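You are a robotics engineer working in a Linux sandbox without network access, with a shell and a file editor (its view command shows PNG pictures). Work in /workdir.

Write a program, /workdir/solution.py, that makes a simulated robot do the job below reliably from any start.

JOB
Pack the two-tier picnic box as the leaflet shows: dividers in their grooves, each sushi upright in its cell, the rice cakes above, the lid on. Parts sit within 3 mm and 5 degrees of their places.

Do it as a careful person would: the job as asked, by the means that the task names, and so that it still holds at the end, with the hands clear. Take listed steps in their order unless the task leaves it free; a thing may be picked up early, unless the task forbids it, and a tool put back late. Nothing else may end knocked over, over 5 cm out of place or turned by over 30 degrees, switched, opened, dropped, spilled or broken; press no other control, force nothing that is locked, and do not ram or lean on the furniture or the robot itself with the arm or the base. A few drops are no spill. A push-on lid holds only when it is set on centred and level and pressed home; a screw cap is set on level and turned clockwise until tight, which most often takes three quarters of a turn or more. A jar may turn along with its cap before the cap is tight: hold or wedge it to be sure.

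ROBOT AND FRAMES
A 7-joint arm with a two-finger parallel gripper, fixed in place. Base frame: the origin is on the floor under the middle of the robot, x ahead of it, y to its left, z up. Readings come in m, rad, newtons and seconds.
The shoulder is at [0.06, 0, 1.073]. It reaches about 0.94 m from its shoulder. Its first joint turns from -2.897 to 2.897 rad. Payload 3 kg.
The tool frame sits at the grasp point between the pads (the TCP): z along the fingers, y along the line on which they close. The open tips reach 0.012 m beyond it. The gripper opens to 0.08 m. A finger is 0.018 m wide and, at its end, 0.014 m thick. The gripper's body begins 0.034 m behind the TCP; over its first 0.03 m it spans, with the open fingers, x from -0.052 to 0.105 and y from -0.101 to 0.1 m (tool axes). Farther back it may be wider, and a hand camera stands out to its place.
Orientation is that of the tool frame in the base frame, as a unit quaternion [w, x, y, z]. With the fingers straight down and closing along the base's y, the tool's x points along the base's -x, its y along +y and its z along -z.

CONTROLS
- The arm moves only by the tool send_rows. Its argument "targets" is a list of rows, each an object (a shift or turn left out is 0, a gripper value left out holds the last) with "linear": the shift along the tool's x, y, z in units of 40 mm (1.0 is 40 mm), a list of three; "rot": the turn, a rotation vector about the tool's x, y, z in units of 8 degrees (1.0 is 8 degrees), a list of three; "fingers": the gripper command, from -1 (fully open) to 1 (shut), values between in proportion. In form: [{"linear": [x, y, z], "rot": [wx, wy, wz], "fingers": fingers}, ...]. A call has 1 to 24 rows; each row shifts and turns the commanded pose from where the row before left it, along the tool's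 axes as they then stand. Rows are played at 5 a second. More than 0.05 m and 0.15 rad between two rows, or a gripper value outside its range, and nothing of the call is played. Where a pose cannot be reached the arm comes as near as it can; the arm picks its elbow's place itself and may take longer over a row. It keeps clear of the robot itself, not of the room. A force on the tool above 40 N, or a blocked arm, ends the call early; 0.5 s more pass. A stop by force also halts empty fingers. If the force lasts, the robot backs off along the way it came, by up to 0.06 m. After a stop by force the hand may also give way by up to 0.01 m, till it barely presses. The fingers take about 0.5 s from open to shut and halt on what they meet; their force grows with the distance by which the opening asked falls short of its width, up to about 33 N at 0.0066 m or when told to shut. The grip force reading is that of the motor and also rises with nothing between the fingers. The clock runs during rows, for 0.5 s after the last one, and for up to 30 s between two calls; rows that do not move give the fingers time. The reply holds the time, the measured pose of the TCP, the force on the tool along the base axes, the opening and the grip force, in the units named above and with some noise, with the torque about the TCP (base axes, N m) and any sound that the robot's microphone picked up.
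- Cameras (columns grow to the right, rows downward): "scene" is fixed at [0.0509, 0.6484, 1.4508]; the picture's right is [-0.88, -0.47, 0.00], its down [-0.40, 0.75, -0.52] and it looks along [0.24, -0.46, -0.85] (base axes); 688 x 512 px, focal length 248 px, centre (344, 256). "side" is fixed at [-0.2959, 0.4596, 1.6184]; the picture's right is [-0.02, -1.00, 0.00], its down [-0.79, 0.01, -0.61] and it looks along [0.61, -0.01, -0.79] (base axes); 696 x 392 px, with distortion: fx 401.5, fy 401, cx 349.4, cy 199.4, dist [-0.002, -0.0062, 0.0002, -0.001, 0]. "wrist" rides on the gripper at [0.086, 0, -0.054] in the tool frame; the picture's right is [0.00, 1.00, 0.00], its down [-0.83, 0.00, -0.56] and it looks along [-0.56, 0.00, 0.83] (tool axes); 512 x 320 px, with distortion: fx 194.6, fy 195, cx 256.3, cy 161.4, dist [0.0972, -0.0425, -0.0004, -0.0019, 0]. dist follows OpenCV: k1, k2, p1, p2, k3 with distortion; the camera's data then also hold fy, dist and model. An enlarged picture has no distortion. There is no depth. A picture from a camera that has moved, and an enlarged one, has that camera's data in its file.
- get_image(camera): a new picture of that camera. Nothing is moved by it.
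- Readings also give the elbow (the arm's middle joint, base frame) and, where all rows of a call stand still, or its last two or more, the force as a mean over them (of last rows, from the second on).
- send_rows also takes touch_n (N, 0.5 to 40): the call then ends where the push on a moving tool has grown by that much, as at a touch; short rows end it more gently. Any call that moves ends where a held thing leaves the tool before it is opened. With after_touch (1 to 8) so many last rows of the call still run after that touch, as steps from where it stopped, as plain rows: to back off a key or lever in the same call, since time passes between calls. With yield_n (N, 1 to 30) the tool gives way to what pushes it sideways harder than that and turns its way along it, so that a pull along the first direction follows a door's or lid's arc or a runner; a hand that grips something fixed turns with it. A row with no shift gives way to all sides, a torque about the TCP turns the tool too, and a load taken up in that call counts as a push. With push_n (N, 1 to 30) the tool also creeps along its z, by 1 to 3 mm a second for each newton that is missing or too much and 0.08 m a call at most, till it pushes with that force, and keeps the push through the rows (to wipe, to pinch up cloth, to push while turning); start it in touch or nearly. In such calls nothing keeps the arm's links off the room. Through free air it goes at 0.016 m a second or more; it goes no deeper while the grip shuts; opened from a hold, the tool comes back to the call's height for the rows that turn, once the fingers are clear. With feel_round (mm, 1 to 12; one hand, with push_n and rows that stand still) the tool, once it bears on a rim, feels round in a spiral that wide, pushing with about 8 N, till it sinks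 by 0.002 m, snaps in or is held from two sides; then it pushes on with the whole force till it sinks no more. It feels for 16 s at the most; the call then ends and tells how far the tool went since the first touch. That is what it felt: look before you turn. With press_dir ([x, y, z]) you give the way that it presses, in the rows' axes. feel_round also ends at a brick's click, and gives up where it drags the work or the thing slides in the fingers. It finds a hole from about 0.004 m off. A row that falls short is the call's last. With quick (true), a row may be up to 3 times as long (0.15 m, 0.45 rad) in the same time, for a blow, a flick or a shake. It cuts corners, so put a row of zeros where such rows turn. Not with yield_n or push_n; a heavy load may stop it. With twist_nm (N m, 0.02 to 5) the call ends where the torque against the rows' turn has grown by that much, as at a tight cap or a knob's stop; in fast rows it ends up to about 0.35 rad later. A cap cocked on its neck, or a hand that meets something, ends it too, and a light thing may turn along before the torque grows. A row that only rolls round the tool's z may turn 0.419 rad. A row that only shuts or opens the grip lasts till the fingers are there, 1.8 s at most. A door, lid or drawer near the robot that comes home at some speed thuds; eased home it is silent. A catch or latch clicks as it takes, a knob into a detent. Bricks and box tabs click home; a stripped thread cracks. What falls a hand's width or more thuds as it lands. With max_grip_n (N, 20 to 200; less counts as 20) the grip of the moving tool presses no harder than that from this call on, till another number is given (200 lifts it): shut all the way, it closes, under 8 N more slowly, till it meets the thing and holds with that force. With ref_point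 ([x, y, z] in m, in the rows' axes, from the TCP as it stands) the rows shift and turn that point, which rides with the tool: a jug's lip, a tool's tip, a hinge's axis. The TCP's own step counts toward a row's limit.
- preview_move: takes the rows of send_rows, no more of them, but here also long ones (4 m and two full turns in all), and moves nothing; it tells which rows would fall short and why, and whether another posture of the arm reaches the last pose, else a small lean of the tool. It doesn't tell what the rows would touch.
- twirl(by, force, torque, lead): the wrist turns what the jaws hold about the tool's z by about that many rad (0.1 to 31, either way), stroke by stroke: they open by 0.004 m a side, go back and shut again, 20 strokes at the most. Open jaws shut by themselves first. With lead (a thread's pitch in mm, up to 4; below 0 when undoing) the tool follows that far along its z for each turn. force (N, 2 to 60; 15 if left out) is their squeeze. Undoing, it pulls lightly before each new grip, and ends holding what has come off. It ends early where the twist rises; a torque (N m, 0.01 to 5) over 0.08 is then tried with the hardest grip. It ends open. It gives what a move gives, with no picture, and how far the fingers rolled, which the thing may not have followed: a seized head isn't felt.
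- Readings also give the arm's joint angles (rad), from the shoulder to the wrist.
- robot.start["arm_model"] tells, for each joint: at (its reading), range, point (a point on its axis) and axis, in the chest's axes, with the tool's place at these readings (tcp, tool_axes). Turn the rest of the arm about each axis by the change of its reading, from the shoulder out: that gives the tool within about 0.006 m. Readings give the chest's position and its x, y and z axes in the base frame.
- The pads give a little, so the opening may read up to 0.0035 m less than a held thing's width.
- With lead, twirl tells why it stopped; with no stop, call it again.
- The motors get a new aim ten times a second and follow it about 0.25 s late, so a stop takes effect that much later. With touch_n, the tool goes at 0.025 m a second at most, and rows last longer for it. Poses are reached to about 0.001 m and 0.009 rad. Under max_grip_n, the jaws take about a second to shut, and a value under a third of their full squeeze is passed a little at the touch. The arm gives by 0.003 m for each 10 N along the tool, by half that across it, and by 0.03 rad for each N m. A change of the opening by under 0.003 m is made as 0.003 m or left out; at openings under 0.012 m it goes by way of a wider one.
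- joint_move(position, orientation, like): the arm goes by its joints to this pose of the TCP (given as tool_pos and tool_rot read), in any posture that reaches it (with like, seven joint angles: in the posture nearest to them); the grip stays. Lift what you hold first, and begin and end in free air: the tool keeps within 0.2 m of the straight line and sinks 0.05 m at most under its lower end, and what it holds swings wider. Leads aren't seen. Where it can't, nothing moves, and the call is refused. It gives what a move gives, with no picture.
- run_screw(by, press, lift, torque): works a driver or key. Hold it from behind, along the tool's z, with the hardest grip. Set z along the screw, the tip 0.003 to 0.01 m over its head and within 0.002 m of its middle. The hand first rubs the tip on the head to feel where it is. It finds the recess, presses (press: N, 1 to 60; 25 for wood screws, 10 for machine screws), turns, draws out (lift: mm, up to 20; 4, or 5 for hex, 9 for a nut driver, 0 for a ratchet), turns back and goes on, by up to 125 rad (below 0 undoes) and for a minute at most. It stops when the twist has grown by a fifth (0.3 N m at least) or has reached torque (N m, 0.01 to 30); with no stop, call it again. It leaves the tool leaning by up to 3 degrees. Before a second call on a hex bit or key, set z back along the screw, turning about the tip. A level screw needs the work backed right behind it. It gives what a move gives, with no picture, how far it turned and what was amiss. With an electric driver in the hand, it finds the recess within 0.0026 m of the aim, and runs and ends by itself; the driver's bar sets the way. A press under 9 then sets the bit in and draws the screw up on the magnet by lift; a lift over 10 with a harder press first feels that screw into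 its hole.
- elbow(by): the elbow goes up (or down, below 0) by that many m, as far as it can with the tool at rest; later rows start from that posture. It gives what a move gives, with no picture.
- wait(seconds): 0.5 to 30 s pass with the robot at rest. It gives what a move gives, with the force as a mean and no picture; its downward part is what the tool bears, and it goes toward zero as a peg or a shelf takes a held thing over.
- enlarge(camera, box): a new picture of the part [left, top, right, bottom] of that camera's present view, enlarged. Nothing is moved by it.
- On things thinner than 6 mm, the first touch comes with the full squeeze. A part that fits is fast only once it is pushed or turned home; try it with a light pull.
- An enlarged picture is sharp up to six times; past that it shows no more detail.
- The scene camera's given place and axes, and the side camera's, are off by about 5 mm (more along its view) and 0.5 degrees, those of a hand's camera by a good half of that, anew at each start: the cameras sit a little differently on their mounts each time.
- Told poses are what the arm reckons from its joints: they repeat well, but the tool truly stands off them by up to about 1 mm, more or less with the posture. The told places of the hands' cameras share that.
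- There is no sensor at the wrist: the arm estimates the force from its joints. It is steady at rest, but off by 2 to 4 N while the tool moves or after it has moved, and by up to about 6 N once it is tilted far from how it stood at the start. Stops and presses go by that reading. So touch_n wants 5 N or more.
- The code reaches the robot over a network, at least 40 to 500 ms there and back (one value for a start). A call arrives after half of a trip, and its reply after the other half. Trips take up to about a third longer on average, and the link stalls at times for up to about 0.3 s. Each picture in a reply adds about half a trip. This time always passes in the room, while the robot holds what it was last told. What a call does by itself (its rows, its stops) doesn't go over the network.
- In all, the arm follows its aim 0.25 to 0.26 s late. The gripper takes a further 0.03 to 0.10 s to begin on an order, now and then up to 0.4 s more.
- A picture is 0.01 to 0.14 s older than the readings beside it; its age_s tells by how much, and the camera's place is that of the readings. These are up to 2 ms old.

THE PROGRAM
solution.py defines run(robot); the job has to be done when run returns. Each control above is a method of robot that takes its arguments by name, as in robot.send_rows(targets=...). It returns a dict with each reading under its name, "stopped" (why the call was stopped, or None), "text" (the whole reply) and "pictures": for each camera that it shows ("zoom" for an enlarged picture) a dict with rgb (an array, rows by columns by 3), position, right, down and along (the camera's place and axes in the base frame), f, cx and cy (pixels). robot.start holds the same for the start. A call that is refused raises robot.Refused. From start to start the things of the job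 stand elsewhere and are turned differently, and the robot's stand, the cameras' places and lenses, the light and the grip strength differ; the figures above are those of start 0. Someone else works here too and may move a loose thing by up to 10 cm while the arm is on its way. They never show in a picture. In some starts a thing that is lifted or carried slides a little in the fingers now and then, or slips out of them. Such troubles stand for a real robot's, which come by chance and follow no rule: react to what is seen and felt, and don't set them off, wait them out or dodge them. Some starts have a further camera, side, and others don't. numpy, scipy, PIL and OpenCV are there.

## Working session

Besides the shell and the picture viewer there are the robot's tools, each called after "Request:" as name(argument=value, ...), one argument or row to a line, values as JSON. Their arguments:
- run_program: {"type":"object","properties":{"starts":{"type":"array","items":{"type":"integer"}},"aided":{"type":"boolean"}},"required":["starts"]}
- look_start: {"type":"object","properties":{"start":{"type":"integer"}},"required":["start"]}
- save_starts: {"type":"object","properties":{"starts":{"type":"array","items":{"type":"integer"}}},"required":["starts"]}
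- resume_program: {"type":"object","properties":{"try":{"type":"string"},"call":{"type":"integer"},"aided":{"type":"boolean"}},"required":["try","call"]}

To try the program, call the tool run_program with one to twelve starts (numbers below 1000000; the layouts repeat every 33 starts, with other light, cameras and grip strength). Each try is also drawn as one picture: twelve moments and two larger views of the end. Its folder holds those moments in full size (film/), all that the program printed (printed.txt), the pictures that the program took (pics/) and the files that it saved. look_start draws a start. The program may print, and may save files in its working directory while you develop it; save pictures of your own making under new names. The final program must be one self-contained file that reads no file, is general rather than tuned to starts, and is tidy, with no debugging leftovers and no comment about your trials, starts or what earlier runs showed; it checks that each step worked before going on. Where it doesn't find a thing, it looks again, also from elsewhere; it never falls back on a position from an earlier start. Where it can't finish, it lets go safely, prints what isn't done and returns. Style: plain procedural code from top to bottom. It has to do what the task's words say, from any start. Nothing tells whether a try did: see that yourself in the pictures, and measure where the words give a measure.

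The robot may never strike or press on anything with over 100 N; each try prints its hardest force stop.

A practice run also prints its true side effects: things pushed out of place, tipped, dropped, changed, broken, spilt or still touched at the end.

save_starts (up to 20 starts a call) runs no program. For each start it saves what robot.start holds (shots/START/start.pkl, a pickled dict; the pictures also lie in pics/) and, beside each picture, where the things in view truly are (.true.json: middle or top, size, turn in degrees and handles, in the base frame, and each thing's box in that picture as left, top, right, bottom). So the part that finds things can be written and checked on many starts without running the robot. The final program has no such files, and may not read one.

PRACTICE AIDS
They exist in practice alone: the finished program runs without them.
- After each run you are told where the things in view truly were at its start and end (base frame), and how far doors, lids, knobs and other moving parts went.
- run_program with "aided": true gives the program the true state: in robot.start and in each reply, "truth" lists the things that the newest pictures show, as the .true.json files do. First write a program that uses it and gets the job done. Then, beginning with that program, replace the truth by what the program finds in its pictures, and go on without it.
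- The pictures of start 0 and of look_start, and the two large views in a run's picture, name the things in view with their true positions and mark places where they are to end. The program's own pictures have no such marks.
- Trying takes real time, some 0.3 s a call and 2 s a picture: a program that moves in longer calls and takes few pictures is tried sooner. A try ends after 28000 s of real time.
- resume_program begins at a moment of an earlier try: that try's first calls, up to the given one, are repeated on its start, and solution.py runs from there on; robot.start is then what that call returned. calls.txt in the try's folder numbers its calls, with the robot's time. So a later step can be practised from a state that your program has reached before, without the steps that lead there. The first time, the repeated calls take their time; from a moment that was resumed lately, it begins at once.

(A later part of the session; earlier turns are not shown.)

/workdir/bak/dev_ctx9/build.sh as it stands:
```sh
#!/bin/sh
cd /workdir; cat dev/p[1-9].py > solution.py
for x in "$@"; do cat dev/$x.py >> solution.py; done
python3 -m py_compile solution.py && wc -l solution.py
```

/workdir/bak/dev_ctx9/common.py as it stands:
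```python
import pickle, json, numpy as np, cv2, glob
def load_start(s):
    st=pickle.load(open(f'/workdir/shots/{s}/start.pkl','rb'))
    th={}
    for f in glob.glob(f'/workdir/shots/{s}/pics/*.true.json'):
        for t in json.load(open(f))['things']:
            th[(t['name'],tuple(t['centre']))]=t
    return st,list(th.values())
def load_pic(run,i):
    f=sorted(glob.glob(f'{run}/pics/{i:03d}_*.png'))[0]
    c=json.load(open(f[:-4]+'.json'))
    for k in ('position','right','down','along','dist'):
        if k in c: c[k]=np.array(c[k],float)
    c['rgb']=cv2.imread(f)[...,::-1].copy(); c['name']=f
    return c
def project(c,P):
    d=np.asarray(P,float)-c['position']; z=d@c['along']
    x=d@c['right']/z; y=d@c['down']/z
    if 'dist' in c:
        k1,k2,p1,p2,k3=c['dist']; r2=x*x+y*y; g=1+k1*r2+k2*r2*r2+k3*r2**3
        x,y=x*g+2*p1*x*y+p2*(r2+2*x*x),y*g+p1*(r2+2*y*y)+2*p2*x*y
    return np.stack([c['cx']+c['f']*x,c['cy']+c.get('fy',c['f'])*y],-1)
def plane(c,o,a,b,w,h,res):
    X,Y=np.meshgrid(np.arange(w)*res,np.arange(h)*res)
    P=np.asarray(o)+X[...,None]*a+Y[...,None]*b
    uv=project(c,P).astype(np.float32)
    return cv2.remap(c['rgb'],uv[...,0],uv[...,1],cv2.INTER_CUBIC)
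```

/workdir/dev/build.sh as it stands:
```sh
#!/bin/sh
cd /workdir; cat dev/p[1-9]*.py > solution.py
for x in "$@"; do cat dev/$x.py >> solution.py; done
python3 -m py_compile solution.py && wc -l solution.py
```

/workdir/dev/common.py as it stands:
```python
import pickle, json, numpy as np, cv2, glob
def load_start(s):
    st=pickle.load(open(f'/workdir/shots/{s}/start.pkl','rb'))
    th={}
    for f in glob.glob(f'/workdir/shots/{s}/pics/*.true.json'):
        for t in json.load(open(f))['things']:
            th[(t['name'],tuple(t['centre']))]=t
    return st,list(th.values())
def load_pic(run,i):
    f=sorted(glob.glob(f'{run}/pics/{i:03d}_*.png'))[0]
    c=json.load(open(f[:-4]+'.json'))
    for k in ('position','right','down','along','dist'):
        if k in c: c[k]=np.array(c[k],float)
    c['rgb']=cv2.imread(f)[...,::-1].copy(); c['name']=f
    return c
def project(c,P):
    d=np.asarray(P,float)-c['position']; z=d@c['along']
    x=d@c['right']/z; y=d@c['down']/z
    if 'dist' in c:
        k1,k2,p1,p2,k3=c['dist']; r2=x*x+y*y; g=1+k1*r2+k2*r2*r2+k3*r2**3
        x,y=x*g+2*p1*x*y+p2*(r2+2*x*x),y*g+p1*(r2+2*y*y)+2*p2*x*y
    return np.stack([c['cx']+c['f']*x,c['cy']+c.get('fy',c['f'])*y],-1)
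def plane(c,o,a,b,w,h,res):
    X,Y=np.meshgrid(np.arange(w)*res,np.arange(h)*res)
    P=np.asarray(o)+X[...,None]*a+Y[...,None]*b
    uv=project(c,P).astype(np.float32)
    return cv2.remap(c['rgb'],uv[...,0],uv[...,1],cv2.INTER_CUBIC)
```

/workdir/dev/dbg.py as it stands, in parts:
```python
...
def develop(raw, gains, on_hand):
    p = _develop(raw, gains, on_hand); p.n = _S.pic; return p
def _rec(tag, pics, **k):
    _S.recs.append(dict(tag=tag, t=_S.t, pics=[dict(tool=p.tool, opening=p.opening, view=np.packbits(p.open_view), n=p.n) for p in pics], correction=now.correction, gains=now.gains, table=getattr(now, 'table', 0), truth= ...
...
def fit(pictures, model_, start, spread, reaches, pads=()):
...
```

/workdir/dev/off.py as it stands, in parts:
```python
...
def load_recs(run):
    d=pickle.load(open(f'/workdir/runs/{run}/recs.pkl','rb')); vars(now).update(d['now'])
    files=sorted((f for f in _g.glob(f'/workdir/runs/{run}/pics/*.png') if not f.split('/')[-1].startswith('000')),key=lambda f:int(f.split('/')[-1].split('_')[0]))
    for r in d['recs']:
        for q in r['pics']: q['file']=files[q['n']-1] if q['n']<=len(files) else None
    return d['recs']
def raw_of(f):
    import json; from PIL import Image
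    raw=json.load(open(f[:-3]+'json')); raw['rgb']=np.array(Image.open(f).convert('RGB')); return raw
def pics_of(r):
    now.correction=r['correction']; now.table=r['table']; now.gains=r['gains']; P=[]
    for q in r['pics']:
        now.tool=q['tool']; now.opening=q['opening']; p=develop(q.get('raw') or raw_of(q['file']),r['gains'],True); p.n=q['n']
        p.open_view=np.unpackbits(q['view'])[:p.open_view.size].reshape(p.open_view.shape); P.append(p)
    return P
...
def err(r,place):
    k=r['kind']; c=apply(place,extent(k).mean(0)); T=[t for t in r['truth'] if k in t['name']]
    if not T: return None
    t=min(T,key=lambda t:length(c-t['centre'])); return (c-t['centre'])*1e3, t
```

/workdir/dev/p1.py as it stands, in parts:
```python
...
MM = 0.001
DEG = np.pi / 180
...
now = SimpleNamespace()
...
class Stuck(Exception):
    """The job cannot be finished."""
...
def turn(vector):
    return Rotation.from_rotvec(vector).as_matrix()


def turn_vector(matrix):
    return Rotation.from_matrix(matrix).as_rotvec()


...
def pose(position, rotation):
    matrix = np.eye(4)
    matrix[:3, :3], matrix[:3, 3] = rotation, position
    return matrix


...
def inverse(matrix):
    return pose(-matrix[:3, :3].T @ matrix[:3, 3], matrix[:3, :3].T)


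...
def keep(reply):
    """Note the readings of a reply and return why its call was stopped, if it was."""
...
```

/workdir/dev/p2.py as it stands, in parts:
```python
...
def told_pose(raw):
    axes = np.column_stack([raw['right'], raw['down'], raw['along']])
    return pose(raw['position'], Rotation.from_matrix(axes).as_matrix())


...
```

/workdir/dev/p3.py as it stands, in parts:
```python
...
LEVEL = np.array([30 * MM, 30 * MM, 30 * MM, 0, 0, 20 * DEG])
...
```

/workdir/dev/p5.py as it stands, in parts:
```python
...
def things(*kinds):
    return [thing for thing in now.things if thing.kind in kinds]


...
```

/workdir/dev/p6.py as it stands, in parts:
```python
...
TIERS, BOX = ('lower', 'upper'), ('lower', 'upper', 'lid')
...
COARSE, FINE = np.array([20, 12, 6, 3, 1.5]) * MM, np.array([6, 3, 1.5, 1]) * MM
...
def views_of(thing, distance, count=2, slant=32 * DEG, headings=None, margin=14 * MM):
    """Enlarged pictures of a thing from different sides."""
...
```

Request:
run_program(
  starts=[101],
)

```text
start 101: the program ran to its end; ended at 76 s after 46 calls; force stops 0; side effects: none; picture: runs/046_start101/film.png
truly, at the start (base frame, m): lower tier middle [0.664, 0.496, 0.767], turned -46.0 degrees; upper tier middle [0.866, 0.295, 0.765], turned 41.0 degrees; picnic box lid middle [0.469, 0.657, 0.754], turned -33.0 degrees; long notched divider middle [0.569, 0.356, 0.756], turned -45.0 degrees; long notched divider middle [0.549, 0.337, 0.756], turned -45.0 degrees; short notched divider middle [0.529, 0.317, 0.756], turned -45.0 degrees; short notched divider middle [0.509, 0.297, 0.756], turned -45.0 degrees; plain divider middle [0.489, 0.277, 0.756], turned -45.0 degrees; salmon sushi middle [0.221, 0.541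, 0.758], turned 75.0 degrees; salmon sushi middle [0.432, 0.474, 0.764], turned -161.0 degrees; tuna sushi middle [0.175, 0.617, 0.754], turned 145.0 degrees; tuna sushi middle [0.635, 0.351, 0.756], turned 79.0 degrees; egg sushi middle [0.321, 0.398, 0.754], turned -116.0 degrees; egg sushi middle [0.399, 0.413, 0.764], turned 165.0 degrees; cucumber roll middle [0.234, 0.76, 0.753], turned -53.0 degrees; cucumber roll middle [0.345, 0.515, 0.763], turned -36.0 degrees
truly, at the end (base frame, m): lower tier middle [0.664, 0.496, 0.767], turned -46.0 degrees; upper tier middle [0.866, 0.295, 0.765], turned 41.0 degrees; picnic box lid middle [0.469, 0.657, 0.754], turned -33.0 degrees; long notched divider middle [0.569, 0.356, 0.756], turned -45.0 degrees; long notched divider middle [0.549, 0.337, 0.756], turned -45.0 degrees; short notched divider middle [0.529, 0.317, 0.756], turned -45.0 degrees; short notched divider middle [0.509, 0.297, 0.756], turned -45.0 degrees; plain divider middle [0.489, 0.277, 0.756], turned -45.0 degrees; salmon sushi middle [0.221, 0.541, 0.758], turned 75.0 degrees; salmon sushi middle [0.432, 0.474, 0.764], turned -161.0 degrees; tuna sushi middle [0.175, 0.617, 0.754], turned 145.0 degrees; tuna sushi middle [0.635, 0.351, 0.756], turned 79.0 degrees; egg sushi middle [0.321, 0.398, 0.754], turned -116.0 degrees; egg sushi middle [0.399, 0.413, 0.764], turned 165.0 degrees; cucumber roll middle [0.234, 0.76, 0.753], turned -53.0 degrees; cucumber roll middle [0.345, 0.515, 0.763], turned -36.0 degrees
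Stopped: test. Not done: long, long, short, short, tuna, tuna, salmon, salmon, plum, cucumber, cucumber, egg, egg, upper, plain, pink, pink, green, green, lid.
```

```bash
cd /workdir; grep -E "settle|fit|survey ->" runs/046_start101/log.txt | cut -c1-170 | sed 's/   */ /g'
```

```text
[ 8.5 c5 p2] settle [0. 0.2 0.1] [0.7 0.1 0. ] [0. 0. 0.] [-0.8 1.1 -0.3] [ 0.4 -0. -0.9 2.2 -0. 1. 0. ]
[ 13.3 c9 p3] settle [-0.2 0.1 -0.2] [0.2 0.4 0.3] [ 0. -1.1 -1.1] [-0.6 0.7 0.9] [ 0.6 -0. -0.6 2.2 -0. 1. 0. ]
[ 16.9 c12 p4] settle [ 0.1 -0.3 0.2] [-0.1 -0.3 0.2] [ 0.3 -1.1 0.3] [-1.4 1.1 -0.2] [ 0.8 -0. -0.3 2.2 -0. 1. 0. ]
[ 20.7 c15 p5] settle [ 0. -0.1 0. ] [-0.9 -0.5 0.1] [0. 0. 0.] [-1.2 0.3 -0.6] [ 1. -0. -0. 2.2 -0. 1. 0. ]
[ 24.5 c18 p6] settle [0. 0. 0.] [-0.3 -1.2 0.3] [0. 0. 0.] [-0.8 -1.4 0.9] [ 1.2 -0. 0.3 2.2 0. 1. -0. ]
[ 26.2 c20 p7] settle [ 0.4 1.2 -0.4] [-0.4 -1.2 0.4] [ 0.8 1.4 -0.9] [-0.8 -1.4 0.9] [ 1.2 -0. 0.3 2.2 0. 1. -0. ]
[ 32.0 c23 p8] settle [-0.1 0. 0.1] [-0.4 -0.6 0.3] [0. 0. 0.] [-0.7 -0.2 0.8] [ 0.8 0.7 -0.2 1.4 0.1 1. -0.2]
[ 39.5 c27 p9] settle [0. 0. 0.] [ 0.9 -1.9 0.2] [0. 0. 0.] [ 1.6 -1.7 0.1] [ 0.5 1.1 0.3 0.8 -0.3 1.3 -2.9]
[ 48.6 c31 p10] settle [ 0. -0.1 -0.1] [ 0.7 -0. 0.2] [-0. -0. 1.1] [ 0.1 1.9 -0.7] [ 1. 0.9 -0.3 1.2 0.3 1.1 1.1]
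[ 55.3 c34 p11] settle [-0.1 0.1 0.1] [-0.3 -2. 0.2] [ 0. 0. -1.1] [-0.7 -1.8 0.3] [ 0.6 1. 0.1 1. -0.1 1.2 -1.7]
[ 55.3 c34 p11] fit calibrate upper share 0.78 d[ 0.5 -3.6 0. ] r[-0. 0. -0.4] 
[ 60.9 c37 p12] settle [ 0. -0.1 -0.1] [-0.4 -0.4 0.1] [-0. 0. 1.4] [-0.8 0.7 -1.1] [ 0.4 1.1 -0.2 0.7 0.1 1.3 -0.2]
[ 66.0 c40 p13] settle [0. 0. 0.2] [ 0.8 -0.2 -0. ] [ 0. -0. 1.] [ 0. 1. -0.] [ 0.6 1.1 -0.3 0.8 0.3 1.3 1.4]
[ 66.0 c40 p13] fit survey upper share 0.92 d[0.9 0.6 3.7] r[-0. 0. -0.3] 
[ 71.6 c43 p14] settle [ 0.1 0. -0.1] [-0.5 -0.5 0.3] [-1.1 -0.4 -1.5] [-0.7 0.7 0.4] [ 0.7 0.1 -0.2 2.3 0. 0.7 -0.2]
[ 72.9 c45 p15] settle [ 0.5 0.5 -0.3] [-0.5 -0.5 0.4] [ 0.7 -0.7 -0.4] [-0.7 0.7 0.4] [ 0.7 0.1 -0.2 2.3 0. 0.7 -0.2]
[ 72.9 c45 p15] survey -> table 739.5 leaflet 3393 corr [ 2.7 1.7 -3.4] [ 0.2 -0.6 0.5]
```

```bash
cd /workdir; cat > dev/x20.py <<'E'

_take = take; _BOTH = {}
def take(points=None):
    r = now.robot.wait(seconds=0.5); keep(r); b = now.tool
    p = _take(points); c = now.tool
    _BOTH[_S.pic] = dict(reply=b, cam=c, joints=now.joints, raw=(r['tool_pos'], r['tool_rot'], r['joint angles']))
    return p
def pack(step):
    for tier in things(*TIERS):
        pictures = views_of(tier, 0.2, 4, 20 * DEG)
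        _rec('extra', pictures, kind=tier.kind, place=tier.place)
    r = now.robot.get_image(camera='wrist')
    print(sorted(r), r['pictures']['wrist']['position'], r['pictures']['wrist']['right'], r.get('tool_pos'), r.get('tool_rot'))
    _pickle.dump(dict(both=_BOTH, model=now.robot.start['arm_model']), open('both.pkl', 'wb'))
    raise Stuck('test')
E
dev/build.sh dbg x20
```

```text
2509 solution.py
```

Request:
run_program(
  starts=[101,104,116],
  aided=true,
)

```text
start 101: the program ran to its end; ended at 133 s after 80 calls; force stops 0; side effects: none; picture: runs/047_start101/film.png
truly, at the start (base frame, m): lower tier middle [0.664, 0.496, 0.767], turned -46.0 degrees; upper tier middle [0.866, 0.295, 0.765], turned 41.0 degrees; picnic box lid middle [0.469, 0.657, 0.754], turned -33.0 degrees; long notched divider middle [0.569, 0.356, 0.756], turned -45.0 degrees; long notched divider middle [0.549, 0.337, 0.756], turned -45.0 degrees; short notched divider middle [0.529, 0.317, 0.756], turned -45.0 degrees; short notched divider middle [0.509, 0.297, 0.756], turned -45.0 degrees; plain divider middle [0.489, 0.277, 0.756], turned -45.0 degrees; salmon sushi middle [0.221, 0.541, 0.758], turned 75.0 degrees; salmon sushi middle [0.432, 0.474, 0.764], turned -161.0 degrees; tuna sushi middle [0.175, 0.617, 0.754], turned 145.0 degrees; tuna sushi middle [0.635, 0.351, 0.756], turned 79.0 degrees; egg sushi middle [0.321, 0.398, 0.754], turned -116.0 degrees; egg sushi middle [0.399, 0.413, 0.764], turned 165.0 degrees; cucumber roll middle [0.234, 0.76, 0.753], turned -53.0 degrees; cucumber roll middle [0.345, 0.515, 0.763], turned -36.0 degrees
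truly, at the end (base frame, m): lower tier middle [0.664, 0.496, 0.767], turned -46.0 degrees; upper tier middle [0.866, 0.295, 0.765], turned 41.0 degrees; picnic box lid middle [0.469, 0.657, 0.754], turned -33.0 degrees; long notched divider middle [0.569, 0.356, 0.756], turned -45.0 degrees; long notched divider middle [0.549, 0.337, 0.756], turned -45.0 degrees; short notched divider middle [0.529, 0.317, 0.756], turned -45.0 degrees; short notched divider middle [0.509, 0.297, 0.756], turned -45.0 degrees; plain divider middle [0.489, 0.277, 0.756], turned -45.0 degrees; salmon sushi middle [0.221, 0.541, 0.758], turned 75.0 degrees; salmon sushi middle [0.432, 0.474, 0.764], turned -161.0 degrees; tuna sushi middle [0.175, 0.617, 0.754], turned 145.0 degrees; tuna sushi middle [0.635, 0.351, 0.756], turned 79.0 degrees; egg sushi middle [0.321, 0.398, 0.754], turned -116.0 degrees; egg sushi middle [0.399, 0.413, 0.764], turned 165.0 degrees; cucumber roll middle [0.234, 0.76, 0.753], turned -53.0 degrees; cucumber roll middle [0.345, 0.515, 0.763], turned -36.0 degrees
['pictures', 'stopped', 'taken', 'text', 'truth'] [0.8 0.2 1. ] [-0.9 -0.5  0. ] None None
Stopped: test. Not done: long, long, short, short, tuna, tuna, salmon, salmon, plum, cucumber, cucumber, egg, egg, upper, plain, pink, pink, green, green, lid.

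start 104: the program ran to its end; ended at 157 s after 94 calls; force stops 0; side effects: none; picture: runs/047_start104/film.png
truly, at the start (base frame, m): lower tier middle [0.568, 0.377, 0.767], turned -140.0 degrees; upper tier middle [0.835, 0.193, 0.765], turned 69.0 degrees; picnic box lid middle [0.364, 0.567, 0.754], turned -41.0 degrees; long notched divider middle [0.427, 0.286, 0.756], turned -45.0 degrees; long notched divider middle [0.407, 0.266, 0.756], turned -45.0 degrees; short notched divider middle [0.388, 0.246, 0.756], turned -45.0 degrees; short notched divider middle [0.368, 0.226, 0.756], turned -45.0 degrees; plain divider middle [0.348, 0.206, 0.756], turned -45.0 degrees; salmon sushi middle [0.068, 0.699, 0.754], turned -22.0 degrees; salmon sushi middle [0.233, 0.361, 0.764], turned 120.0 degrees; tuna sushi middle [0.23, 0.462, 0.764], turned -79.0 degrees; tuna sushi middle [0.49, 0.487, 0.756], turned -41.0 degrees; egg sushi middle [0.145, 0.381, 0.754], turned -106.0 degrees; egg sushi middle [0.038, 0.637, 0.754], turned 148.0 degrees; cucumber roll middle [0.161, 0.501, 0.763], turned 163.0 degrees; cucumber roll middle [0.12, 0.454, 0.763], turned -83.0 degrees
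truly, at the end (base frame, m): lower tier middle [0.568, 0.377, 0.767], turned -140.0 degrees; upper tier middle [0.835, 0.193, 0.765], turned 69.0 degrees; picnic box lid middle [0.364, 0.567, 0.754], turned -41.0 degrees; long notched divider middle [0.427, 0.286, 0.756], turned -45.0 degrees; long notched divider middle [0.407, 0.266, 0.756], turned -45.0 degrees; short notched divider middle [0.388, 0.246, 0.756], turned -45.0 degrees; short notched divider middle [0.368, 0.226, 0.756], turned -45.0 degrees; plain divider middle [0.348, 0.206, 0.756], turned -45.0 degrees; salmon sushi middle [0.068, 0.699, 0.754], turned -22.0 degrees; salmon sushi middle [0.233, 0.361, 0.764], turned 120.0 degrees; tuna sushi middle [0.23, 0.462, 0.764], turned -79.0 degrees; tuna sushi middle [0.49, 0.487, 0.756], turned -41.0 degrees; egg sushi middle [0.145, 0.381, 0.754], turned -106.0 degrees; egg sushi middle [0.038, 0.637, 0.754], turned 148.0 degrees; cucumber roll middle [0.161, 0.501, 0.763], turned 163.0 degrees; cucumber roll middle [0.12, 0.454, 0.763], turned -83.0 degrees
['pictures', 'stopped', 'taken', 'text', 'truth'] [0.8 0.2 1. ] [-0.3  1.  -0. ] None None
Stopped: test. Not done: long, long, short, short, tuna, tuna, salmon, salmon, plum, cucumber, cucumber, egg, egg, upper, plain, pink, pink, green, green, lid.

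start 116: the program ran to its end; ended at 161 s after 87 calls; force stops 0; side effects: none; picture: runs/047_start116/film.png
truly, at the start (base frame, m): lower tier middle [0.775, -0.15, 0.767], turned -90.0 degrees; upper tier middle [0.799, -0.414, 0.765], turned -86.0 degrees; picnic box lid middle [0.79, 0.1, 0.754], turned -92.0 degrees; long notched divider middle [0.654, -0.15, 0.756], turned -90.0 degrees; long notched divider middle [0.626, -0.15, 0.756], turned -90.0 degrees; short notched divider middle [0.598, -0.15, 0.756], turned -90.0 degrees; short notched divider middle [0.57, -0.15, 0.756], turned -90.0 degrees; plain divider middle [0.542, -0.15, 0.756], turned -90.0 degrees; salmon sushi middle [0.513, 0.035, 0.754], turned -62.0 degrees; salmon sushi middle [0.496, 0.157, 0.754], turned 139.0 degrees; tuna sushi middle [0.662, 0.158, 0.764], turned -77.0 degrees; tuna sushi middle [0.607, -0.018, 0.764], turned -57.0 degrees; egg sushi middle [0.894, 0.242, 0.754], turned 112.0 degrees; egg sushi middle [0.591, 0.24, 0.764], turned 41.0 degrees; cucumber roll middle [0.578, 0.319, 0.753], turned -106.0 degrees; cucumber roll middle [0.694, 0.301, 0.753], turned -85.0 degrees
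truly, at the end (base frame, m): lower tier middle [0.775, -0.15, 0.767], turned -90.0 degrees; upper tier middle [0.799, -0.414, 0.765], turned -86.0 degrees; picnic box lid middle [0.79, 0.1, 0.754], turned -92.0 degrees; long notched divider middle [0.654, -0.15, 0.756], turned -90.0 degrees; long notched divider middle [0.626, -0.15, 0.756], turned -90.0 degrees; short notched divider middle [0.598, -0.15, 0.756], turned -90.0 degrees; short notched divider middle [0.57, -0.15, 0.756], turned -90.0 degrees; plain divider middle [0.542, -0.15, 0.756], turned -90.0 degrees; salmon sushi middle [0.513, 0.035, 0.754], turned -62.0 degrees; salmon sushi middle [0.496, 0.157, 0.754], turned 139.0 degrees; tuna sushi middle [0.662, 0.158, 0.764], turned -77.0 degrees; tuna sushi middle [0.607, -0.018, 0.764], turned -57.0 degrees; egg sushi middle [0.894, 0.242, 0.754], turned 112.0 degrees; egg sushi middle [0.591, 0.24, 0.764], turned 41.0 degrees; cucumber roll middle [0.578, 0.319, 0.753], turned -106.0 degrees; cucumber roll middle [0.694, 0.301, 0.753], turned -85.0 degrees
['pictures', 'stopped', 'taken', 'text', 'truth'] [ 0.7 -0.5  1. ] [-1.   0.3 -0. ] None None
Stopped: test. Not done: long, long, short, short, tuna, tuna, salmon, salmon, plum, cucumber, cucumber, egg, egg, upper, plain, pink, pink, green, green, lid.
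```

```bash
cd /workdir; cat > tmp/t89.py <<'E'
import sys; sys.path.insert(0,'/workdir/dev')
from off import *
import glob
for run in sorted(glob.glob('/workdir/runs/047_*')):
    run=run.split('/')[-1]
    R=load_recs(run); D=pickle.load(open(f'/workdir/runs/{run}/both.pkl','rb')); B=D['both']
    print(run,'cam-reply (tool axes)')
    for n in list(B)[6:24:2]:
        b=B[n]; d=inverse(b['reply'])@b['cam']; print('  ',np.round(d[:3,3]*1e3,1),np.round(turn_vector(d[:3,:3])/DEG,2),np.round(b['joints'],1))
    r=[r for r in R if r['tag']=='calibrate'][0]
    P=pics_of(r)
    files=sorted((f for f in glob.glob(f'/workdir/runs/{run}/pics/*.png') if not f.split('/')[-1].startswith('000')),key=lambda f:int(f.split('/')[-1].split('_')[0]))
    raw=raw_of(files[P[0].n-2]); now.tool=told_pose(raw)@inverse(now.mount); now.opening=P[0].opening
    pads=develop(raw,now.gains,True); pads.open_view[:]=1
    ex=[q for q in R if q['tag']=='extra' and q['kind']=='lower'][0]; Q=pics_of(ex)
    for a in (1,0.5,0,-0.5,-1):
        for p in P+Q:
            b=B[p.n]; d=inverse(b['reply'])@b['cam']
            p.told=b['reply']@pose(a*d[:3,3],turn(a*turn_vector(d[:3,:3])))@now.mount
        now.correction=np.eye(4)
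        pl,sh=fit(P,tier_edges,r['start'],LEVEL,np.r_[COARSE,MM],[pads])
        E=np.array([err(ex,fit([q],tier_edges,pl,[.02,.02,.02,0,0,.05],FINE)[0])[0] for q in P+Q])
        print(a,f"{sh:.2f} z{pl[2,3]*1e3:.1f} {np.round(now.correction[:3,3]*1e3,1)} {np.round(turn_vector(now.correction[:3,:3])/DEG,2)}",'err',np.round(E.mean(0),1),np.round(E.std(0),2))
print(B[n]['raw'])
E
python3 tmp/t89.py
```

```text
047_start101 cam-reply (tool axes)
   [ 1.   0.  -0.5] [ 0.19  0.07 -0.05] [ 1.  -0.6 -0.   2.7  0.   1.   0. ]
   [ 0.5 -0.1 -0.3] [ 0.1   0.15 -0.02] [ 0.8  0.7 -0.1  1.4  0.1  1.  -0.2]
   [-0.6  0.2 -0.3] [ 0.02  0.06 -0.01] [ 0.9  0.9 -0.3  1.1  0.3  1.2  1.2]
   [ 0.4 -0.1  0.1] [ 0.12  0.16 -0.09] [ 0.4  1.1 -0.2  0.8  0.1  1.3 -0.2]
   [ 0.5 -0.2 -0.2] [0.01 0.11 0.02] [ 0.7  0.1 -0.1  2.3  0.   0.7 -0.2]
   [ 0.8 -0.  -0.2] [ 0.11  0.02 -0.09] [ 0.7  1.1 -0.1  0.8  0.1  1.3 -0.1]
   [-0.6  0.4 -0.1] [0.07 0.07 0.06] [ 0.9  1.  -0.3  1.   0.3  1.2  1.3]
   [ 0.8  2.  -0. ] [ 0.01  0.18 -0.03] [ 0.3  1.1  0.2  0.8 -0.2  1.3 -2.7]
   [-0.7  1.1 -0.2] [-0.03  0.12  0.01] [ 0.5  1.1 -0.4  0.8  0.3  1.3  1.3]
1 0.82 z740.5 [ 3.3  1.4 -3.1] [ 0.12 -0.76  0.87] err [ 0.1 -2.  -0.9] [0.64 0.83 0.81]
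0.5 0.82 z740.6 [ 2.7  1.6 -3.3] [ 0.22 -0.53  0.69] err [-0.2 -1.5 -0.9] [0.53 0.7  0.79]
0 0.81 z740.7 [ 1.9  1.8 -3.5] [ 0.31 -0.26  0.43] err [-0.4 -1.  -0.8] [0.39 0.54 0.77]
-0.5 0.79 z740.7 [ 1.3  2.  -3.7] [ 0.39 -0.02  0.25] err [-0.7 -0.5 -0.8] [0.32 0.42 0.75]
-1 0.79 z740.8 [ 0.8  2.2 -3.8] [0.49 0.17 0.15] err [-1.  -0.  -0.9] [0.3  0.34 0.74]
047_start104 cam-reply (tool axes)
   [-0.  -0.6  0.3] [-0.03 -0.04 -0.07] [ 0.8  0.3 -0.1  2.1  0.1  0.8  0.1]
   [0.2 0.  0.1] [ 0.12  0.08 -0.06] [ 1.   0.4 -0.3  2.   0.2  0.8  1.1]
   [ 0.1 -1.4  0.3] [ 0.02 -0.08 -0.01] [ 0.2  1.  -0.1  0.8  0.1  1.3 -1.7]
   [0.4 0.1 0. ] [ 0.02  0.09 -0.02] [ 0.3 -0.1 -0.9  2.2 -0.1  1.   0. ]
   [-0.4 -0.4  0.3] [-0.02  0.05 -0.1 ] [ 0.8 -0.  -0.4  2.2 -0.   1.   0. ]
   [-0.1 -1.2  0.4] [ 0.06 -0.13 -0.02] [ 1.2 -0.   0.2  2.2  0.   1.  -0. ]
   [-0.1 -0.9  0.1] [ 0.05  0.   -0.03] [ 0.9 -0.6 -0.   2.7 -0.   1.   0. ]
   [-0.3 -0.5  0.3] [ 0.01 -0.09  0.  ] [ 0.8 -0.3 -0.2  2.8 -0.1  0.7 -0.1]
   [ 1.1 -1.   0.1] [ 0.12 -0.05 -0.11] [ 0.4  0.4  0.3  2.  -0.2  0.8 -2.6]
1 0.99 z742.0 [0.4 1.  2.3] [0.18 0.13 0.08] err [ 0.7  0.6 -0.2] [0.33 0.25 0.28]
0.5 1.00 z742.0 [0.8 1.  2.2] [ 0.24 -0.07  0.15] err [ 0.5  0.2 -0.1] [0.26 0.17 0.19]
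0 1.00 z742.0 [1.2 1.1 2. ] [ 0.31 -0.26  0.22] err [ 0.3 -0.2  0. ] [0.2  0.14 0.21]
-0.5 1.00 z742.0 [1.6 1.2 1.9] [ 0.38 -0.46  0.3 ] err [ 0.1 -0.5  0.1] [0.17 0.18 0.33]
-1 0.97 z742.0 [2.  1.3 1.8] [ 0.46 -0.65  0.38] err [-0.1 -0.9  0.2] [0.17 0.27 0.5 ]
047_start116 cam-reply (tool axes)
   [ 0.1  0.6 -0. ] [-0.04 -0.04 -0.  ] [ 0.1 -0.6  0.1  2.7  0.1  1.  -0.1]
   [-0.2 -0.4 -0. ] [ 0.11  0.02 -0.04] [-0.4 -0.6 -0.2  2.7 -0.2  1.   0.1]
   [-0.8 -0.8  0.2] [0.17 0.02 0.01] [-0.7 -0.6 -0.4  2.7 -0.3  1.1  0.2]
   [-1.8  0.5 -0.1] [ 0.04 -0.11 -0.12] [-0.5  1.   0.4  1.1 -0.4  1.2 -2.7]
   [-0.7  1.  -0.3] [ 0.11 -0.03 -0.05] [-0.5  0.7  0.2  1.4 -0.2  1.  -1.5]
   [-1.2 -0.8  0. ] [ 0.2  -0.03  0.  ] [-0.3  1.1 -0.3  0.8  0.2  1.3  1.3]
   [ 0.   0.  -0.2] [ 0.02  0.03 -0.08] [-0.3  0.1 -0.   2.3  0.   0.7 -0.3]
   [-1.9  0.6 -0.1] [ 0.1  -0.02 -0.07] [-0.6  0.8  0.5  1.5 -0.4  1.  -2.6]
   [-0.9  1.1 -0.1] [-0.06 -0.04  0.07] [-0.4  0.8  0.2  1.4 -0.2  1.  -1.4]
1 0.94 z740.5 [-0.3  3.5 -5.7] [0.31 0.12 0.08] err [-1.1 -0.2 -1.3] [0.07 0.46 0.48]
0.5 0.95 z740.6 [-0.3  3.2 -5.4] [0.13 0.12 0.08] err [-0.6 -0.3 -1.3] [0.1  0.54 0.4 ]
0 0.95 z740.7 [-0.2  2.9 -5.1] [-0.05  0.12  0.07] err [-0.1 -0.4 -1.3] [0.18 0.62 0.39]
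-0.5 0.93 z740.8 [-0.2  2.7 -4.9] [-0.23  0.11  0.07] err [ 0.4 -0.5 -1.3] [0.26 0.68 0.43]
-1 0.87 z741.0 [-0.2  2.3 -4.7] [-0.45  0.12  0.06] err [ 0.9 -0.6 -1.2] [0.35 0.77 0.52]
([0.7794, -0.1311, 0.8991], [0.003, -0.609, 0.793, -0.005], [-0.363, 0.764, 0.244, 1.403, -0.206, 0.988, -1.381])
```

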